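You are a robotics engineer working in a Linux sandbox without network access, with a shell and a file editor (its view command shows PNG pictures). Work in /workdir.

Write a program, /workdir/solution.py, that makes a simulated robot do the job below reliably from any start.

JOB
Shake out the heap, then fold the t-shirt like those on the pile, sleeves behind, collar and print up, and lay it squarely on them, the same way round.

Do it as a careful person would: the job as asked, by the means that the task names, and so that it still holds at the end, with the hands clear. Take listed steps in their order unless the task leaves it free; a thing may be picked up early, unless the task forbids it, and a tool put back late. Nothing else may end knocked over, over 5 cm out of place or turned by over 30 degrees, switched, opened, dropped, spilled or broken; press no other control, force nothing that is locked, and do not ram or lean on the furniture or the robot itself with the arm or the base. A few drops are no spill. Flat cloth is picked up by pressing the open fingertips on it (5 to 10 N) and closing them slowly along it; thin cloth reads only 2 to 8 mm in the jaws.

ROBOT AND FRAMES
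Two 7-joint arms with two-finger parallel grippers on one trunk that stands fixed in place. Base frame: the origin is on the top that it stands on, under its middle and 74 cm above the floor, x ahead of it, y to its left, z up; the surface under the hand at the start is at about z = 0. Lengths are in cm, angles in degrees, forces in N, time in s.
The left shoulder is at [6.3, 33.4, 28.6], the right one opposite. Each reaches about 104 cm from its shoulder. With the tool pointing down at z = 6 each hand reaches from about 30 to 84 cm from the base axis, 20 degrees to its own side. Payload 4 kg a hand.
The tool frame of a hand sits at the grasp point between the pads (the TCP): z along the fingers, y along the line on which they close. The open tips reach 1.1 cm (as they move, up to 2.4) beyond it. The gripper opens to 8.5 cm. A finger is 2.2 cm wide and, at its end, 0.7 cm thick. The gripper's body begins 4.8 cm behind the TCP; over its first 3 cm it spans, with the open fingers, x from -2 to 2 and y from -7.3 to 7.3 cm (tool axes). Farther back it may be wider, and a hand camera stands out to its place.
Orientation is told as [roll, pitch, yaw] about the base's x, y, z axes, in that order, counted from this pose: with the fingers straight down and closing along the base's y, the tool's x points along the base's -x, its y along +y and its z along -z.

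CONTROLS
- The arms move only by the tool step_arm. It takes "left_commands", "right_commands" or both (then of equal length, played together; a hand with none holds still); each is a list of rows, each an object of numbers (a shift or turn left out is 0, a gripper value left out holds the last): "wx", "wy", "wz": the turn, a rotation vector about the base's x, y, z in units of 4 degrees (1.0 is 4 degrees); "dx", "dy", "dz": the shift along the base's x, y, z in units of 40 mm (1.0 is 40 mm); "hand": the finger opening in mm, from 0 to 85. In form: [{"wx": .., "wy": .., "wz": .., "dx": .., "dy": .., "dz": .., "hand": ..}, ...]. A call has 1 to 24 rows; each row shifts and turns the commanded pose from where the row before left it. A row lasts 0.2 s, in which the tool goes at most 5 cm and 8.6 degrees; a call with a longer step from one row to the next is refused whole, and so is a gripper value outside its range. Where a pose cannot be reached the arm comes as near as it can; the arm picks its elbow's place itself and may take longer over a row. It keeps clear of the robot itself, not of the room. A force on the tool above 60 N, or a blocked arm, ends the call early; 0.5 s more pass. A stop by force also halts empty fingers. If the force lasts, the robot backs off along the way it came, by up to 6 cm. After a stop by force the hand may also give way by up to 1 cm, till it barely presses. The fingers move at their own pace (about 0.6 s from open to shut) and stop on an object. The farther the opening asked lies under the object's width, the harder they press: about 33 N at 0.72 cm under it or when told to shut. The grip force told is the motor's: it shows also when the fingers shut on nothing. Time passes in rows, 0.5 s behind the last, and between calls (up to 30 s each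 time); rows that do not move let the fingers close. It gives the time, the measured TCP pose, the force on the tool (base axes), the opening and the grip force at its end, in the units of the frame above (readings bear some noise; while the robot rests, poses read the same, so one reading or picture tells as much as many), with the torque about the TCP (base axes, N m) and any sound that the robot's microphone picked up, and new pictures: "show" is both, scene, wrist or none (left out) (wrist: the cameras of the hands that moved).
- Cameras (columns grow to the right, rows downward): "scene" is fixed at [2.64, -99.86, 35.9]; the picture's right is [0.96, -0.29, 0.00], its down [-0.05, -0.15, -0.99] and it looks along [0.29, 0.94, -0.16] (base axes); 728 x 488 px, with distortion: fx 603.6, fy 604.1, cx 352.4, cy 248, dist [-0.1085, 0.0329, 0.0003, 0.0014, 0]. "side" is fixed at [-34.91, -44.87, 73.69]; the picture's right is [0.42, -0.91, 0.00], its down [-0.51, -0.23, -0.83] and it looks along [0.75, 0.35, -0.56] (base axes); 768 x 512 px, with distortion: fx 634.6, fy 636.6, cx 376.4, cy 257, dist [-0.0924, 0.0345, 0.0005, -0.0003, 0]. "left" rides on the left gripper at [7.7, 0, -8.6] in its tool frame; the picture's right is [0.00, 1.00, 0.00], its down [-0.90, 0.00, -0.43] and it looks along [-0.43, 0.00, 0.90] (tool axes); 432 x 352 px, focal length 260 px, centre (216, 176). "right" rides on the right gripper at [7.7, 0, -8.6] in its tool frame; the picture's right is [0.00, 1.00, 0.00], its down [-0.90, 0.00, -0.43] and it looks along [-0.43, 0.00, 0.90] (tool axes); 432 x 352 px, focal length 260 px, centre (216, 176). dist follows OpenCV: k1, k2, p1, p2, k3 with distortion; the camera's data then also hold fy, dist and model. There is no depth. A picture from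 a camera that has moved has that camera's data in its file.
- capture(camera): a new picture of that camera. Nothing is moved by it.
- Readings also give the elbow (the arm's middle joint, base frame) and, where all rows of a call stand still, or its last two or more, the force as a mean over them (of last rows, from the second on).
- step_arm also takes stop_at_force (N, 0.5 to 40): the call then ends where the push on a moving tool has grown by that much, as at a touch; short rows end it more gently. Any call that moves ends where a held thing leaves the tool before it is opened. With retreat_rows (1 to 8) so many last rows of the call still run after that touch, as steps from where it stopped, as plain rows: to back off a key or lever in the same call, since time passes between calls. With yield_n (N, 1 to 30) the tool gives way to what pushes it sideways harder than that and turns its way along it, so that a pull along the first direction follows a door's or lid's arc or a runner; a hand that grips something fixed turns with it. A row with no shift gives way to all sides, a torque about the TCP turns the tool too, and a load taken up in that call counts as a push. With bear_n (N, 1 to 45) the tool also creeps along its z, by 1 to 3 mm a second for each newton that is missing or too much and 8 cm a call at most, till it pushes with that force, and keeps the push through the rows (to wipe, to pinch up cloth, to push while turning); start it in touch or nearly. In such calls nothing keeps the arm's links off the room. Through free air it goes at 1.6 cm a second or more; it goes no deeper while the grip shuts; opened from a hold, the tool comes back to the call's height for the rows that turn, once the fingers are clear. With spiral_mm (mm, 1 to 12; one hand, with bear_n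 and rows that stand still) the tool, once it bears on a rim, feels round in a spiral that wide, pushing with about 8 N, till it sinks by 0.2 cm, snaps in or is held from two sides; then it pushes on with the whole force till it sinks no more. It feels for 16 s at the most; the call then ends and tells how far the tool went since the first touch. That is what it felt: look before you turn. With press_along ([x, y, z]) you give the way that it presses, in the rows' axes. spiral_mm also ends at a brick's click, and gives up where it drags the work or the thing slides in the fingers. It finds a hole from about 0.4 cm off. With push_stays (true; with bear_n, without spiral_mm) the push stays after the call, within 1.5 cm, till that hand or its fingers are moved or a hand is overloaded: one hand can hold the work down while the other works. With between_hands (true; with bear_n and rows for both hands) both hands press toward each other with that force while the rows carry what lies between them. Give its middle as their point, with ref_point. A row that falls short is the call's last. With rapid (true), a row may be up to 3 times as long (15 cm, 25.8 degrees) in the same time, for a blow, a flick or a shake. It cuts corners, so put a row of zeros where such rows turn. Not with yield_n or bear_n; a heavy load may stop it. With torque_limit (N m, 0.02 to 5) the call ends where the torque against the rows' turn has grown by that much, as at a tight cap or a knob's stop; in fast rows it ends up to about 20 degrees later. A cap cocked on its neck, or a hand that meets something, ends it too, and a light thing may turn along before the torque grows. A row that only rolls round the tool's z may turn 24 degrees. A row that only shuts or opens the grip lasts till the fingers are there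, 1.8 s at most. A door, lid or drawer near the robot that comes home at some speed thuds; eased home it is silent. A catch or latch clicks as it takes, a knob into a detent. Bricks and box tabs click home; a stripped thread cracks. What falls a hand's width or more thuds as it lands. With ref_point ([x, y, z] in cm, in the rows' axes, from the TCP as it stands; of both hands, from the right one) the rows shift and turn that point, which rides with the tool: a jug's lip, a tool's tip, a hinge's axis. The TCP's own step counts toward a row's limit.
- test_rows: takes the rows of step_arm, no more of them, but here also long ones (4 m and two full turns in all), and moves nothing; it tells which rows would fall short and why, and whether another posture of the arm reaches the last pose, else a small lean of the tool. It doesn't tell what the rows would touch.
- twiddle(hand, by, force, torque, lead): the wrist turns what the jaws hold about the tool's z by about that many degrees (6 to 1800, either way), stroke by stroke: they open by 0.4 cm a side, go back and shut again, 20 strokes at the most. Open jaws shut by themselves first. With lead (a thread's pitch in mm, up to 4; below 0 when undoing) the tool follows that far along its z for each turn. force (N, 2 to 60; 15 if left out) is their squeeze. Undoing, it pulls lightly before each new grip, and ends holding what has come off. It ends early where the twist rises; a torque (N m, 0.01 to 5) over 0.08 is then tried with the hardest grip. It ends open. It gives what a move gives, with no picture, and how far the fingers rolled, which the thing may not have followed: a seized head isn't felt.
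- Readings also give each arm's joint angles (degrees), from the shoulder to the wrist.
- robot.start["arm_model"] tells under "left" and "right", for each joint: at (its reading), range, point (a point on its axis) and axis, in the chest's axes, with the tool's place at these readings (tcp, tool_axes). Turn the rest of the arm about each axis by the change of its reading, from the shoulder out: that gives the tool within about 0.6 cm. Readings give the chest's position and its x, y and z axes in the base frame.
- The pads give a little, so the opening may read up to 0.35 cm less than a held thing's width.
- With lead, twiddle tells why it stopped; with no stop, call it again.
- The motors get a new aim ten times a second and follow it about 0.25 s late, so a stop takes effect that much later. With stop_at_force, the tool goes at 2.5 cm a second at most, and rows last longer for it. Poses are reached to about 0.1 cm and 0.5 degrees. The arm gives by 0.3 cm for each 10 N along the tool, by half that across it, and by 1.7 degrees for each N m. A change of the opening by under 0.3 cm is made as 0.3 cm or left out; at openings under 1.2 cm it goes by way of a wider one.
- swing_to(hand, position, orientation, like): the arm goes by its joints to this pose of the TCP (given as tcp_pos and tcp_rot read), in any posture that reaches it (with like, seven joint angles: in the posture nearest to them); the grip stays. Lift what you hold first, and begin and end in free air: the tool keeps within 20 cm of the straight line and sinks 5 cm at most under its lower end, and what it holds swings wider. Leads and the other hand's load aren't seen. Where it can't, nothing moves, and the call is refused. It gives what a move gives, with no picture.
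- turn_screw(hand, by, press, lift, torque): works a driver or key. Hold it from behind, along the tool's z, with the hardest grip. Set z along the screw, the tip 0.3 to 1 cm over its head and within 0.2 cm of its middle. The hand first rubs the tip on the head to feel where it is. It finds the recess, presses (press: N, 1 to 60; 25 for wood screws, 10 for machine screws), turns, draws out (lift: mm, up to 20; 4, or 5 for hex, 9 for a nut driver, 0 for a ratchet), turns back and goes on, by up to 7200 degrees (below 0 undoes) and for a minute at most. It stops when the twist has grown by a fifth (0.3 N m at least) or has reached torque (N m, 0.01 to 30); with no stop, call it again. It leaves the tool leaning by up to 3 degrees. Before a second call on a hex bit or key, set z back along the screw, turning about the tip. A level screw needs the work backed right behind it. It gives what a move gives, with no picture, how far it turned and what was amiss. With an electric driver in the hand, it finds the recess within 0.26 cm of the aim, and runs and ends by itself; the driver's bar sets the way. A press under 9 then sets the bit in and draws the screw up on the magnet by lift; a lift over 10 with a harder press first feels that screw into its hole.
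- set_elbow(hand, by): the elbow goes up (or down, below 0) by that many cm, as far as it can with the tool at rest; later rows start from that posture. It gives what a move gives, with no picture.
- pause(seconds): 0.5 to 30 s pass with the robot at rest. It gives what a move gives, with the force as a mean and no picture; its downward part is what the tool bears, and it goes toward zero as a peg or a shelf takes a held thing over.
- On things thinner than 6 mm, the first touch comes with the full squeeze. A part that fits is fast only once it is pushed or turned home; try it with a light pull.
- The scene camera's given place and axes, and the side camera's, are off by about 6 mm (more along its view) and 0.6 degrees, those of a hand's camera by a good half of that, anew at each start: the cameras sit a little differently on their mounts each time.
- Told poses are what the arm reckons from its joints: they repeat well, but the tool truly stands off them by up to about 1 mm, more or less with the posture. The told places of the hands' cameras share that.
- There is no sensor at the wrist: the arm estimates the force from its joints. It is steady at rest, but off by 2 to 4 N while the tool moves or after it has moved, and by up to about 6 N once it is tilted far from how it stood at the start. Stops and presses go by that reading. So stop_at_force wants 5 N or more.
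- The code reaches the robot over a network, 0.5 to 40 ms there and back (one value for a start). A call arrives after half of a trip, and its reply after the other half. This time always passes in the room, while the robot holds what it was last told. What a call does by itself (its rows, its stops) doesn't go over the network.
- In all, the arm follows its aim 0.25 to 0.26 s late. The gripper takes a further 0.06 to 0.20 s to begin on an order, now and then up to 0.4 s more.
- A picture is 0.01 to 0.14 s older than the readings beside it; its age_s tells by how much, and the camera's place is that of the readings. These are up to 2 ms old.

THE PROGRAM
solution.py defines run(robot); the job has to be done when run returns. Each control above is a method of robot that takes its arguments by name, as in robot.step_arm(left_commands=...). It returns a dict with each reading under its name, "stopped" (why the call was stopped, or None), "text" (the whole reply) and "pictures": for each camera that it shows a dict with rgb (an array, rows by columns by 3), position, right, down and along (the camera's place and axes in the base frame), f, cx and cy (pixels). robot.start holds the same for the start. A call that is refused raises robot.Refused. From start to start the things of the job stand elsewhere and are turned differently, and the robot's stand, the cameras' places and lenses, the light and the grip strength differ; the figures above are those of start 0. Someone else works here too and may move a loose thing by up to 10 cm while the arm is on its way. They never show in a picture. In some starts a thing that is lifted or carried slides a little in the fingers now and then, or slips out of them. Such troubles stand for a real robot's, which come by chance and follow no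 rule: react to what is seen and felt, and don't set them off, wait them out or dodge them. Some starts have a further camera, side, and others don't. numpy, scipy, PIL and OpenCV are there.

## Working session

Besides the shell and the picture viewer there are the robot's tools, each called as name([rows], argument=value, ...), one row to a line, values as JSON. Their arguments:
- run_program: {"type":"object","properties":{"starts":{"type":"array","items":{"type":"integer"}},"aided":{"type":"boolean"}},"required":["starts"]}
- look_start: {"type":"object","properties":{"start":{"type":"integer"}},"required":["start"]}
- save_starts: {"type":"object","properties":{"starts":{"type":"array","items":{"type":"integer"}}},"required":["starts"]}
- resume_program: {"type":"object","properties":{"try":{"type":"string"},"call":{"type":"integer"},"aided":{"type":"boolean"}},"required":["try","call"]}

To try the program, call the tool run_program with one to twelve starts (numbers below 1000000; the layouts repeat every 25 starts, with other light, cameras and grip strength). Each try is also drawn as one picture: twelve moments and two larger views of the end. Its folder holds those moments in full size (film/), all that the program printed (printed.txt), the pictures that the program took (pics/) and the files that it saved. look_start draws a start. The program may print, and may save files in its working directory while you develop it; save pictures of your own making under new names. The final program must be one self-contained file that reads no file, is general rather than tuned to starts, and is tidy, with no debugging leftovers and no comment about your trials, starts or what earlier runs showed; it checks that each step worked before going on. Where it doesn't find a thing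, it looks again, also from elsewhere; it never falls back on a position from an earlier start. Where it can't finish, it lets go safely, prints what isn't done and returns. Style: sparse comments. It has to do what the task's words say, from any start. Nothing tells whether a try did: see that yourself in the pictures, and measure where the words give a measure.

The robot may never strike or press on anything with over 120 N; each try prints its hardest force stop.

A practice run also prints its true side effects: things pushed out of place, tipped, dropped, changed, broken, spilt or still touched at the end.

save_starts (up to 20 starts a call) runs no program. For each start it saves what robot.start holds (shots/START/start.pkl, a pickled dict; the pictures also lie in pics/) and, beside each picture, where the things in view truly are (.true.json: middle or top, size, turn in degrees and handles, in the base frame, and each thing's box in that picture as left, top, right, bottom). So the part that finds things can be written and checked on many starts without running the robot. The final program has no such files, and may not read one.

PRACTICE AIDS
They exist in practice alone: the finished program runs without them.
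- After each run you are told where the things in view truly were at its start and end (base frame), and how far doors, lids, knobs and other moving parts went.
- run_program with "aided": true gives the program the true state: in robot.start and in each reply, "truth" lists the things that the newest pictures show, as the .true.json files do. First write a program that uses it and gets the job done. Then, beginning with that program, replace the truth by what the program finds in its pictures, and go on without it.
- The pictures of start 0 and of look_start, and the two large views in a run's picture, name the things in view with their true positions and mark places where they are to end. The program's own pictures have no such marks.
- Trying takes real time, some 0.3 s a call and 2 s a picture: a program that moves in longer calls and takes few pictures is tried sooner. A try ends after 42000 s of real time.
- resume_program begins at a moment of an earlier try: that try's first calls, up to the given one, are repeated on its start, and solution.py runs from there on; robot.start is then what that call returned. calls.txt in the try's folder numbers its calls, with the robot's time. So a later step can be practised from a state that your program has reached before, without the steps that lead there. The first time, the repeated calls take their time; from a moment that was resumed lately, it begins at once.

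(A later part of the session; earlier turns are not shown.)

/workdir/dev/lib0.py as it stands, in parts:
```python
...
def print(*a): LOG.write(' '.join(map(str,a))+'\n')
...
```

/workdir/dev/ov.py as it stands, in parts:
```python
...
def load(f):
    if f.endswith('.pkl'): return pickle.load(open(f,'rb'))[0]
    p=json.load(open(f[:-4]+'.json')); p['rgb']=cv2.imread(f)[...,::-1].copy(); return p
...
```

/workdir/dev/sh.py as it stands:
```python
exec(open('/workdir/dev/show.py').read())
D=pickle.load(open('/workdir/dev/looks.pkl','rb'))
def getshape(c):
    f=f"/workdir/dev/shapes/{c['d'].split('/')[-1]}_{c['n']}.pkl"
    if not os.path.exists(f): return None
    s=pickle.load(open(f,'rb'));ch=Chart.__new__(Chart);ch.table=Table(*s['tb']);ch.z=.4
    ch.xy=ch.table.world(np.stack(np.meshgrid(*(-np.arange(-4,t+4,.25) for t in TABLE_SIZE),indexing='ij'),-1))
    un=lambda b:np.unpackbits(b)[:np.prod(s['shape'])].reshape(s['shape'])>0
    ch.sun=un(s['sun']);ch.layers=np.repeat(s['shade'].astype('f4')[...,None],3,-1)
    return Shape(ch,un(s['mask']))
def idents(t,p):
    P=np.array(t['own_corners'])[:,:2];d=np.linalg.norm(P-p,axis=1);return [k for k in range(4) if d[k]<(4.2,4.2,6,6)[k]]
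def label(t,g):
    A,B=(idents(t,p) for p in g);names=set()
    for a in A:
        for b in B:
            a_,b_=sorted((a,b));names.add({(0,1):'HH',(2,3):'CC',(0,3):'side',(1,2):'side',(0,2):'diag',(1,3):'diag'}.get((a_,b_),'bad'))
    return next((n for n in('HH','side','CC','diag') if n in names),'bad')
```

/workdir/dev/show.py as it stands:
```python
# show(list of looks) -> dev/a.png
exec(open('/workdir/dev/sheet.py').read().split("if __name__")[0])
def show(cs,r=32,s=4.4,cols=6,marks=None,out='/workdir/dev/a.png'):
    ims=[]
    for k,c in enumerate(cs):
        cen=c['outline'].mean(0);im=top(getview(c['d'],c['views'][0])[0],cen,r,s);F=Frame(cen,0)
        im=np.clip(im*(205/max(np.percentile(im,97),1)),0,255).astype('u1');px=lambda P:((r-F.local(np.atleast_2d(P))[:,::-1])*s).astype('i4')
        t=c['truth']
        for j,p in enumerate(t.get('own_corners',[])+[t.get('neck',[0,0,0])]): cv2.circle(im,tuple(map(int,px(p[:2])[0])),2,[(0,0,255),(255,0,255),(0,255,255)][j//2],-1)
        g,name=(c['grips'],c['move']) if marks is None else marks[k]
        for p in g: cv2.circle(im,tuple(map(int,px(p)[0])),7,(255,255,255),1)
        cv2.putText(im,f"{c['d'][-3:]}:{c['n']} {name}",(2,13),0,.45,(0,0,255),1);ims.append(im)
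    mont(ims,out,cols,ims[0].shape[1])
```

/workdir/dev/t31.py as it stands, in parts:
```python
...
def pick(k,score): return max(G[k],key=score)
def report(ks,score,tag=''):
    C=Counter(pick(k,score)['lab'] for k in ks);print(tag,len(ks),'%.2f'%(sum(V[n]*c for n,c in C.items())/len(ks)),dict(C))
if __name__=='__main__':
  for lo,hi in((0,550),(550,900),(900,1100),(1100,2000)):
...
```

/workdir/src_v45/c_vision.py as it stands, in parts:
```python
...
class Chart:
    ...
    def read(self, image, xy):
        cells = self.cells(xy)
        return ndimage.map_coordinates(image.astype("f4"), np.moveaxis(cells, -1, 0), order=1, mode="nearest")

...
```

```bash
cd /workdir && cat > dev/t32.py <<'E'
exec(open('/workdir/dev/t31.py').read().split("if __name__")[0])
def sc(r): return 2.5*min(r['st']/.04,1)+.2*min(r['sun'],22)+.3*r['cen'][0]-.35*abs(r['w']-30)+.015*min(r['t'][0],90)
for lo,hi,first in((0,400,0),(400,550,0),(550,900,0),(900,1100,0),(1100,2000,0),(0,550,1),(550,2000,1)):
    ks=[k for k in G if lo<=D[k]['area']<hi and (D[k]['n']<3)==first];report(ks,sc,f'{lo}-{hi} {first}')
ks=[k for k in G if D[k]['area']>550 and pick(k,sc)['lab'] in('bad','diag')]
print(len(ks));ks=ks[::max(1,len(ks)//36)][:36]
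show([D[k] for k in ks],marks=[(pick(k,sc)['g'],'%.1f'%sc(pick(k,sc))) for k in ks])
E
python3 dev/t32.py
```

```text
0-400 0 27 0.18 {'CC': 6, 'bad': 18, 'diag': 2, 'side': 1}
400-550 0 42 0.39 {'CC': 2, 'side': 15, 'bad': 22, 'HH': 3}
550-900 0 125 0.63 {'diag': 3, 'side': 37, 'HH': 48, 'bad': 37}
900-1100 0 52 0.65 {'side': 7, 'HH': 28, 'bad': 17}
1100-2000 0 46 0.96 {'HH': 41, 'side': 4, 'bad': 1}
0-550 1 109 0.57 {'CC': 96, 'bad': 5, 'side': 5, 'diag': 3}
550-2000 1 69 0.96 {'HH': 63, 'bad': 2, 'side': 4}
60
```

View /workdir/dev/a.png

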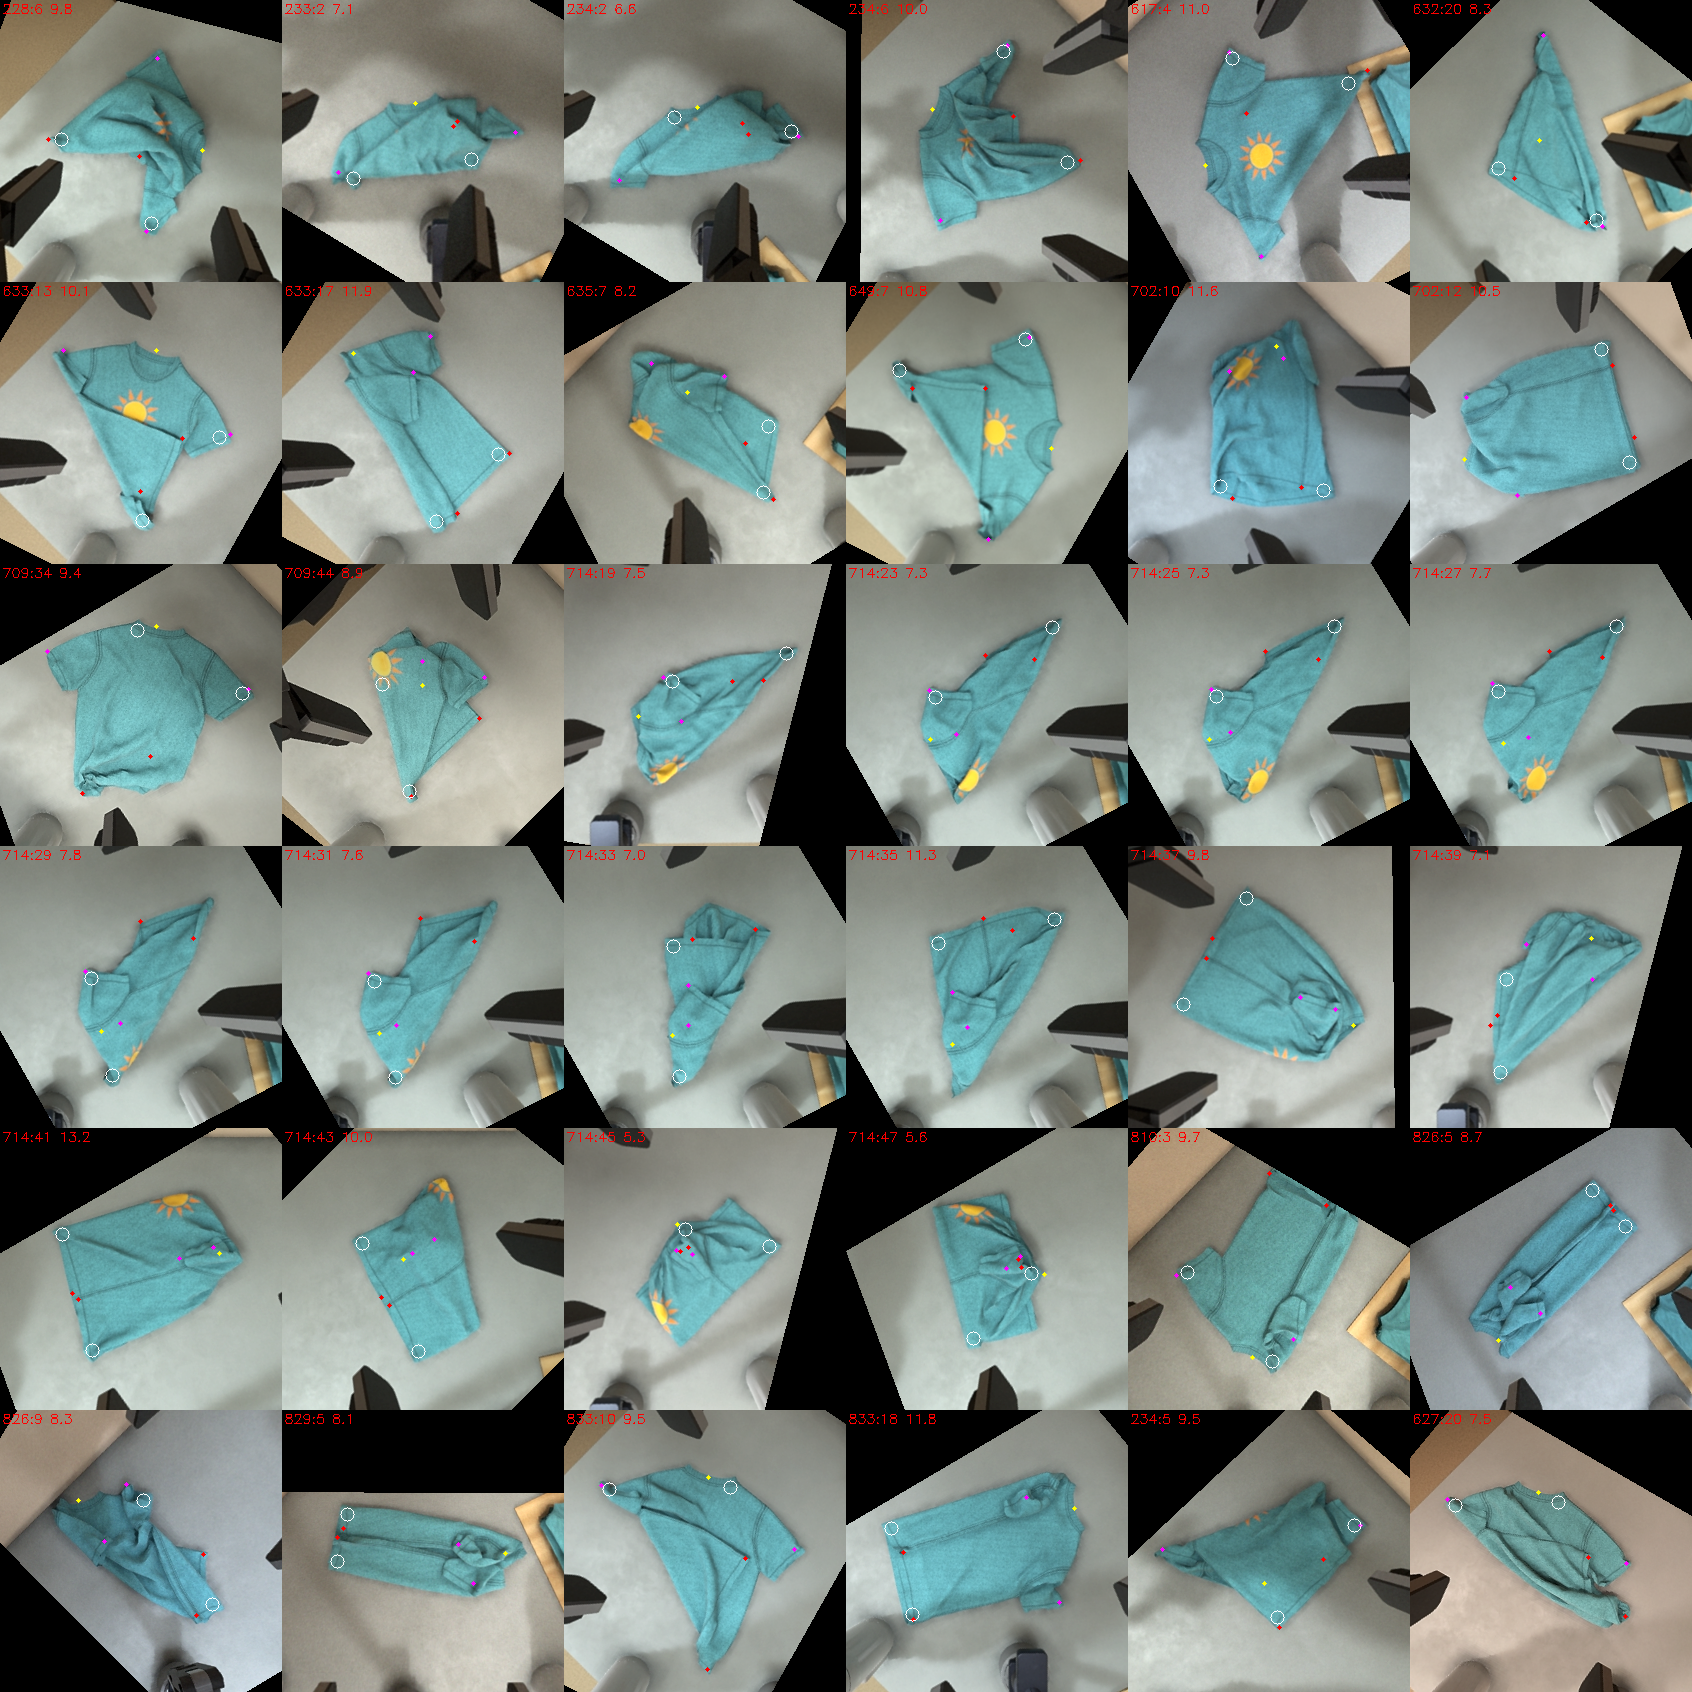

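```bash
cd /workdir && cat > dev/t33.py <<'E'
exec(open('/workdir/dev/sh.py').read())
cs=[]
for c in D:
    if c['prev']=='hem' and c['area']>1100 and c['spread']!='[]' and c['move'] and c['next'] and c['truth']:
        n=c['next'];print(c['d'][-12:],c['n'],c['area'],c['move'],label(c['truth'],c['grips']) if len(c['grips'])==2 else '','->',n['area'],n['move'],'togo',c['togo']);cs.append(c)
show(cs[:36])
E
python3 dev/t33.py
```

```text
028_start228 7 1301 tips diag -> 953 draw togo None
041_start625 8 1227 hem HH -> 1237 hem togo 7
041_start625 9 1237 hem HH -> 1228 tips togo 6
041_start625 10 1228 tips diag -> 845 tips togo 5
041_start625 13 1197 hem bad -> 1221 hem togo 2
041_start625 14 1221 hem HH -> 1252 side 1 togo 1
041_start627 14 1219 hem HH -> 1272 tips togo None
041_start627 15 1272 tips diag -> 790 hem togo None
041_start627 17 1256 tips diag -> 895 tips togo None
041_start628 11 1307 hem HH -> 1361 side 1 togo 1
041_start632 13 1138 hem HH -> 348 draw togo None
041_start635 9 1287 tips diag -> 832 tips togo 6
041_start636 8 1359 hem HH -> 1338 side 1 togo 1
041_start638 9 1215 hem HH -> 1264 hem togo None
041_start638 10 1264 hem HH -> 1286 None togo None
041_start643 13 1275 hem HH -> 1248 hem togo 2
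041_start643 14 1248 hem HH -> 1271 side 1 togo 1
041_start644 16 1176 hem HH -> 654 tips togo None
043_start700 11 1395 tips bad -> 934 hem togo 4
043_start700 13 1318 tips CC -> 1013 hem togo 2
043_start700 25 1242 tips CC -> 1064 hem togo 2
043_start702 17 1309 tips CC -> 1028 hem togo 2
043_start709 9 1328 tips bad -> 835 tips togo 5
043_start709 21 1267 tips CC -> 958 hem togo 2
043_start709 34 1194 tips bad -> 915 hem togo 5
043_start709 36 1296 tips CC -> 967 hem togo 3
044_start810 5 1139 tips CC -> 1035 hem togo 2
045_start829 8 1207 tips CC -> 1249 hem togo 2
045_start840 9 1257 tips CC -> 1208 hem togo 2
045_start843 19 1133 tips bad -> 445 tips togo None
```

View /workdir/dev/a.png

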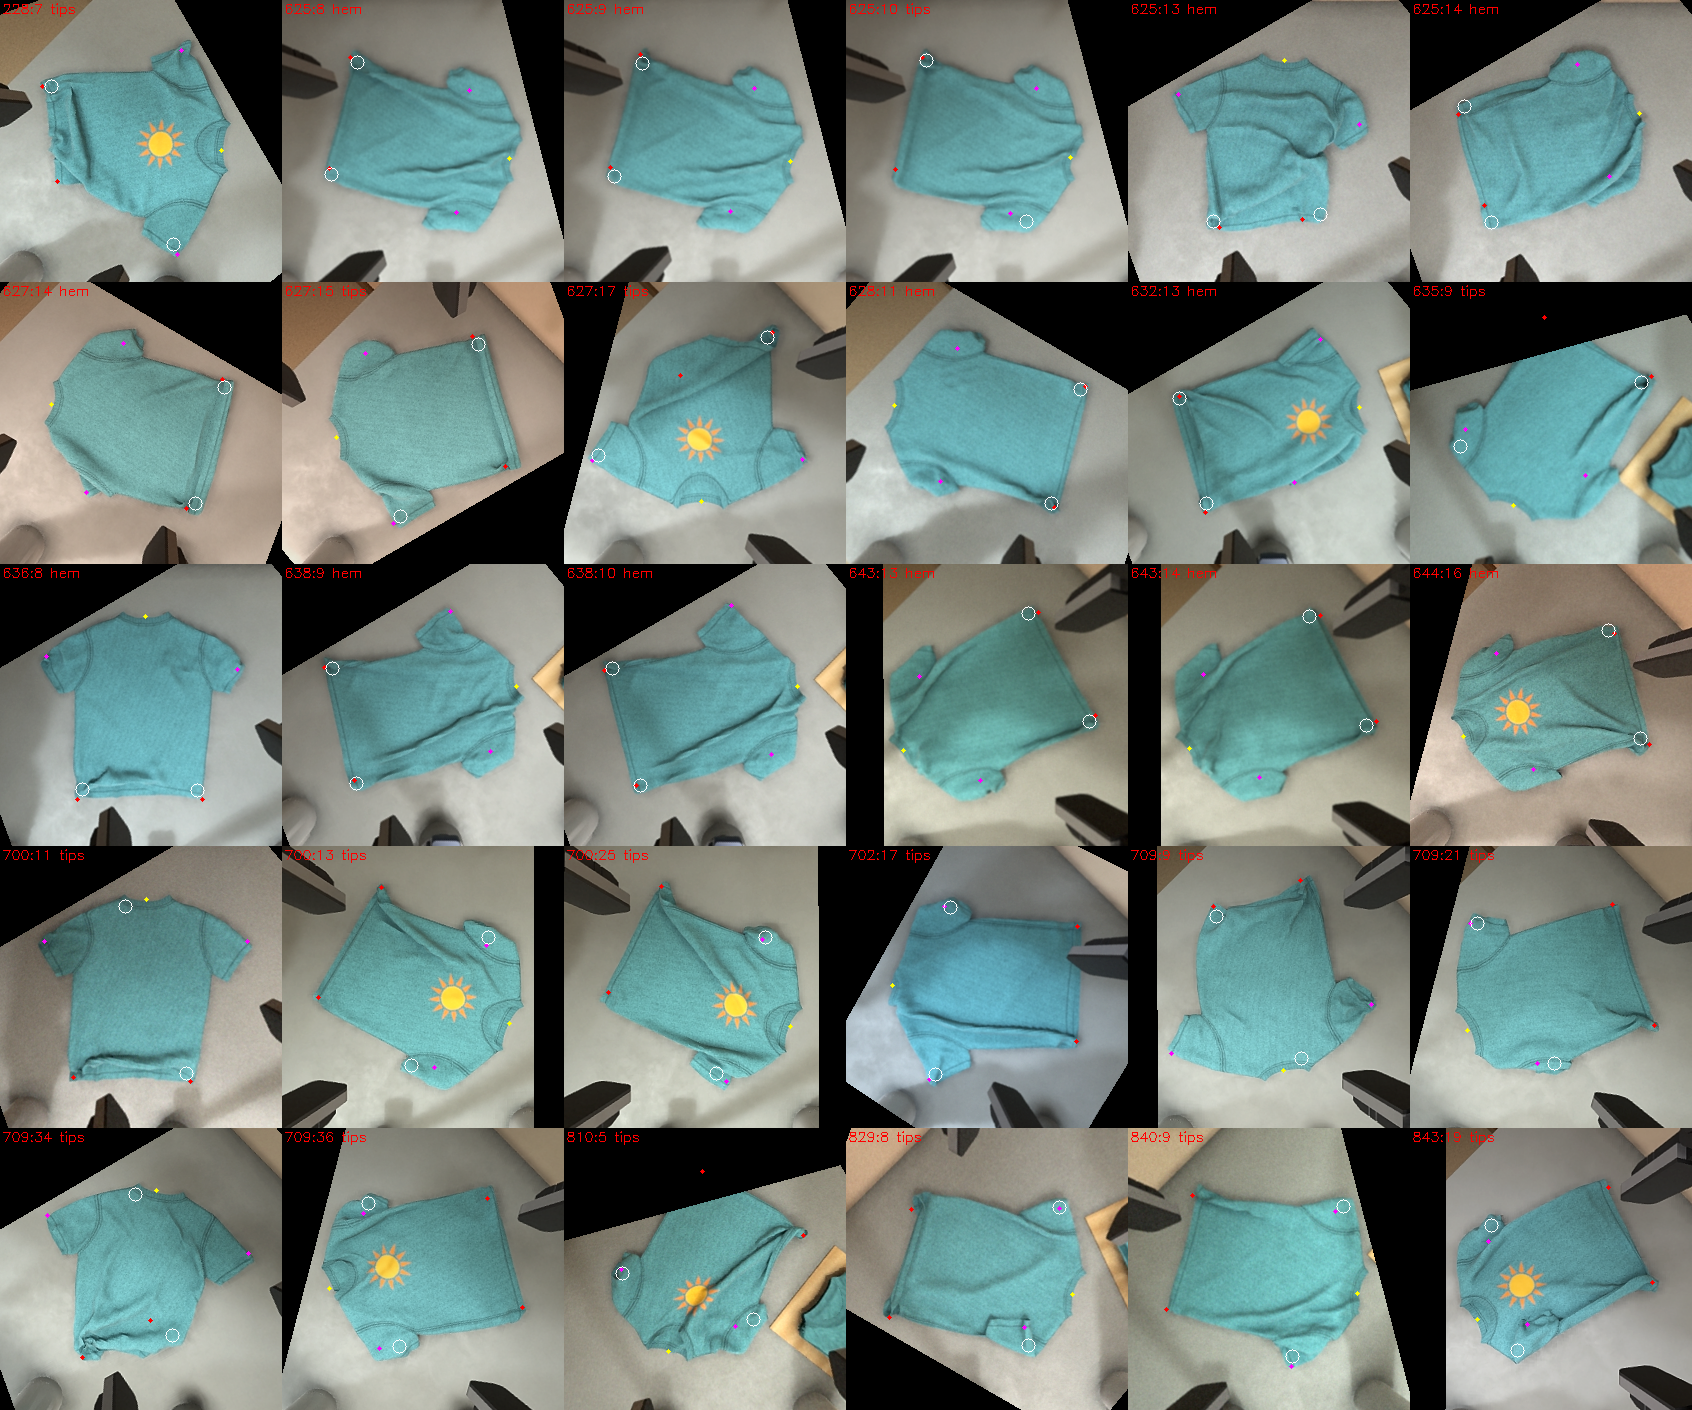

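```bash
cd /workdir && cat > dev/t34.py <<'E'
exec(open('/workdir/dev/sh.py').read())
R=[]
for c in D:
    if c['move']=='hem' and c['next'] and c['truth'] and not c['trouble'] and not c['lost'] and label(c['truth'],c['grips'])=='HH':
        n=c['next'];P=np.array(c['truth']['own_corners'])[:2,:2];Q=np.array(n['truth']['own_corners'])[:2,:2]
        R.append((np.linalg.norm(c['grips'][0]-c['grips'][1]),n['area'],n['spread']=='[]',c['area'],np.linalg.norm(Q[0]-Q[1]),max(np.linalg.norm(P-g,axis=1).min() for g in c['grips']),c['n']))
R=np.array(R,float)
for lo,hi in((0,25),(25,26.5),(26.5,27.5),(27.5,28.5),(28.5,29.5),(29.5,40)):
  for later in(0,1):
    m=(R[:,0]>=lo)&(R[:,0]<hi)&((R[:,6]>2)==later)
    if m.any(): print(lo,hi,later,m.sum(),'flat %.2f'%R[m,2].mean(),'area',np.percentile(R[m,1],[10,50,90]).round(),'hem after',np.percentile(R[m,4],[10,50,90]).round(1),'grip off',np.percentile(R[m,5],[10,50,90]).round(1))
E
python3 dev/t34.py; grep -h -A1 "shake_out>stretch" runs/045_start84*/log.txt | sed -E 's/ q\[[^]]*\]//g' | cut -c1-260 | head -12
```

```text
0 25 1 11 flat 0.09 area [1138. 1227. 1309.] hem after [25.7 27.  29. ] grip off [1.8 2.4 3.7]
25 26.5 0 1 flat 1.00 area [1443. 1443. 1443.] hem after [30.5 30.5 30.5] grip off [1.6 1.6 1.6]
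25 26.5 1 8 flat 0.12 area [1023. 1247. 1324.] hem after [26.1 27.6 28.9] grip off [1.6 2.5 3.2]
26.5 27.5 0 1 flat 1.00 area [1377. 1377. 1377.] hem after [31.4 31.4 31.4] grip off [1.8 1.8 1.8]
26.5 27.5 1 10 flat 0.40 area [1227. 1274. 1374.] hem after [25.7 27.2 30.4] grip off [1.5 2.2 2.8]
27.5 28.5 0 11 flat 1.00 area [1359. 1392. 1448.] hem after [30.1 31.5 31.9] grip off [1.  1.8 2.3]
27.5 28.5 1 13 flat 0.77 area [1253. 1387. 1431.] hem after [27.5 30.6 31.5] grip off [1.4 2.2 3.4]
28.5 29.5 0 36 flat 1.00 area [1367. 1408. 1438.] hem after [30.3 31.5 32. ] grip off [1.1 1.6 2.2]
28.5 29.5 1 14 flat 1.00 area [1329. 1392. 1448.] hem after [30.  30.8 32. ] grip off [1.2 1.9 2.4]
29.5 40 0 10 flat 1.00 area [1402. 1439. 1458.] hem after [31.2 31.8 32.4] grip off [1.5 1.7 1.9]
29.5 40 1 3 flat 1.00 area [1397. 1419. 1428.] hem after [31.5 31.5 32.2] grip off [1.1 1.2 1.7]
#53 [693s t=132.1] step_arm/12 <genexpr>>shake_out>stretch stopped in row 12 (right hand): the force on the tool changed by as much as was asked; the commanded pose now lies on the row's line, as far along as the tool got l [58.2, -0.1, 36.5] F[-5.4, 0.9, -3.3
#54 [714s t=133.6] step_arm/1 <genexpr>>shake_out>stretch  l [56.9, 0.4, 36.6] F[1.1, 1.5, -1.3] w0.36/37.7 | r [18.8, 10.6, 36.8] F[-1.8, 0.4, -0.1] w0.36/37.8
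#55 [768s t=135.8] step_arm/8 <genexpr>>shake_out>shake  l [57.0, 0.4, 36.6] F[-1.3, 0.9, -2.9] w0.36/38.1 | r [18.8, 10.6, 36.8] F[-1.4, 0.7, -0.5] w0.36/37.8
--
#228 [2805s t=471.0] step_arm/4 <genexpr>>shake_out>stretch  l [13.7, 14.4, 36.6] F[3.8, -1.9, -1.4] w0.4/37.5 | r [55.8, 2.8, 36.7] F[-7.0, 2.3, -0.8] w0.32/37.9
#229 [2842s t=473.4] step_arm/8 <genexpr>>shake_out>shake  l [13.6, 14.3, 36.6] F[4.0, -1.9, -2.9] w0.4/37.6 | r [55.8, 2.8, 36.6] F[-4.8, 3.0, -0.1] w0.32/37.4
--
#247 [3083s t=515.1] step_arm/1 <genexpr>>shake_out>stretch  l [13.7, 14.4, 36.5] F[-0.2, 0.1, -1.7] w0.36/38.3 | r [56.1, 2.8, 36.8] F[-2.8, 1.7, -1.1] w0.28/37.9
#248 [3106s t=517.5] step_arm/8 <genexpr>>shake_out>shake  l [13.7, 14.4, 36.4] F[0.1, -0.1, -2.3] w0.36/37.7 | r [56.0, 2.8, 36.8] F[-2.5, 2.9, -0.5] w0.28/37.6
--
#286 [3602s t=609.1] step_arm/5 unfold>shake_out>stretch  l [13.7, 14.4, 36.6] F[3.3, -0.4, -2.3] w0.44/6.2 | r [55.9, 2.6, 36.5] F[-4.5, 2.5, -0.5] w0.32/37.4
#287 [3632s t=611.5] step_arm/8 unfold>shake_out>shake  l [13.6, 14.4, 36.6] F[2.1, -1.1, -2.6] w0.44/6.7 | r [56.0, 2.6, 36.5] F[-3.4, 2.6, -0.6] w0.32/37.3
```

```bash
cd /workdir && cat > dev/t35.py <<'E'
exec(open('/workdir/dev/t31.py').read().split("if __name__")[0])
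def sc(r): return 2.5*min(r['st']/.04,1)+.2*min(r['sun'],22)+.3*r['cen'][0]-.35*abs(r['w']-30)+.015*min(r['t'][0],90)
ks=[k for k in G if D[k]['area']>380 and '714' not in D[k]['d']]
for lo,hi in((-9,6),(6,7),(7,8),(8,9),(9,10),(10,11),(11,20)):
    kk=[k for k in ks if lo<=sc(pick(k,sc))<hi];report(kk,sc,f'{lo}-{hi} edge');report(kk,lambda r:r['w']+.02*sum(r['t']),'      far');print('      area',np.percentile([D[k]['area'] for k in kk],[10,50,90]),'w',np.percentile([pick(k,sc)['w'] for k in kk],[10,50,90]))
E
python3 dev/t35.py; grep -m1 "^END" runs/045_start835/log.txt | cut -c1-900; python3 - <<'E'
import json,glob
for t in json.load(open(glob.glob('/workdir/shots/10/pics/*side.true.json')[0] if glob.glob('/workdir/shots/10/pics/*side.true.json') else glob.glob('/workdir/shots/10/pics/*scene.true.json')[0]))['things']: print(t)
E
```

```text
-9-6 edge 35 0.29 {'CC': 7, 'side': 7, 'bad': 19, 'diag': 2}
      far 35 0.20 {'CC': 11, 'bad': 22, 'diag': 2}
      area [384.8 419.  443.4] w [15.7 27.8 30.5]
6-7 edge 21 0.43 {'CC': 7, 'bad': 8, 'side': 6}
      far 21 0.40 {'CC': 13, 'bad': 5, 'diag': 3}
      area [413. 444. 532.] w [26.4 29.7 31.3]
7-8 edge 13 0.65 {'bad': 3, 'side': 4, 'HH': 4, 'CC': 2}
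      far 13 0.37 {'CC': 7, 'diag': 3, 'bad': 3}
      area [415.8 533.  674.4] w [21.8 28.2 29.6]
8-9 edge 41 0.70 {'side': 22, 'bad': 8, 'HH': 11}
      far 41 0.27 {'CC': 14, 'diag': 13, 'bad': 14}
      area [516. 645. 770.] w [25.2 30.3 32.3]
9-10 edge 31 0.75 {'diag': 3, 'side': 12, 'HH': 13, 'bad': 3}
      far 31 0.26 {'CC': 8, 'bad': 7, 'diag': 16}
      area [648. 772. 976.] w [24.1 30.2 33.1]
10-11 edge 39 0.78 {'side': 12, 'HH': 21, 'bad': 6}
      far 39 0.12 {'diag': 18, 'bad': 19, 'CC': 2}
      area [ 685.4  860.  1117.8] w [22.7 28.2 31.8]
11-20 edge 146 0.94 {'HH': 133, 'bad': 7, 'side': 6}
      far 146 0.22 {'diag': 104, 'CC': 20, 'bad': 22}
      area [ 840.5  986.  1265.5] w [27.3 30.2 31.2]
END 41 {'name': 'rumpled teal t-shirt', 'centre': [24.3, -42.6, 6.0], 'corners': [[29.3, -54.8, 3.5], [38.0, -38.8, 5.9], [24.2, -28.0, 5.1], [12.4, -44.0, 7.2]], 'top_z': 9.0, 'own_corners': [[27.0, -36.7, 6.8], [29.2, -36.3, 6.6], [29.5, -53.4, 4.1], [22.3, -35.4, 5.6]], 'lies_open': 0.3, 'neck': [32.9, -33.4, 4.8]}
{'name': 'rumpled teal t-shirt', 'centre': [2.1, -14.9, 3.2], 'corners': [[12.7, -22.0, 0.8], [12.8, -13.0, 0.2], [-9.3, -10.7, 0.3], [-9.1, -16.4, 0.4]], 'top_z': 11.1, 'own_corners': [[-4.2, -19.7, 0.1], [1.4, -15.0, 0.1], [11.8, -20.3, 0.1], [-6.7, -11.6, 0.1]], 'lies_open': 0.21, 'neck': [10.4, -12.1, 0.5], 'box': [236, 217, 327, 309]}
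{'name': 'folded teal t-shirt', 'centre': [26.5, -41.4, 3.6], 'size': [18.9, 22.9, 2.1], 'yaw': -37.0, 'tilt': 0, 'foot_top_z': [2.6, 4.7], 'box': [159, 347, 310, 451]}
{'name': 'folded teal t-shirt', 'centre': [26.0, -40.9, 1.5], 'size': [18.9, 22.9, 2.1], 'yaw': -40.0, 'tilt': 0, 'foot_top_z': [0.3, 2.7], 'box': [158, 372, 307, 453]}
{'name': 'shirt board', 'centre': [26.1, -41.5, 0.3], 'size': [24.0, 28.0, 0.5], 'yaw': -39.0, 'tilt': 0, 'foot_top_z': [0.0, 0.5], 'box': [133, 347, 330, 483]}
```

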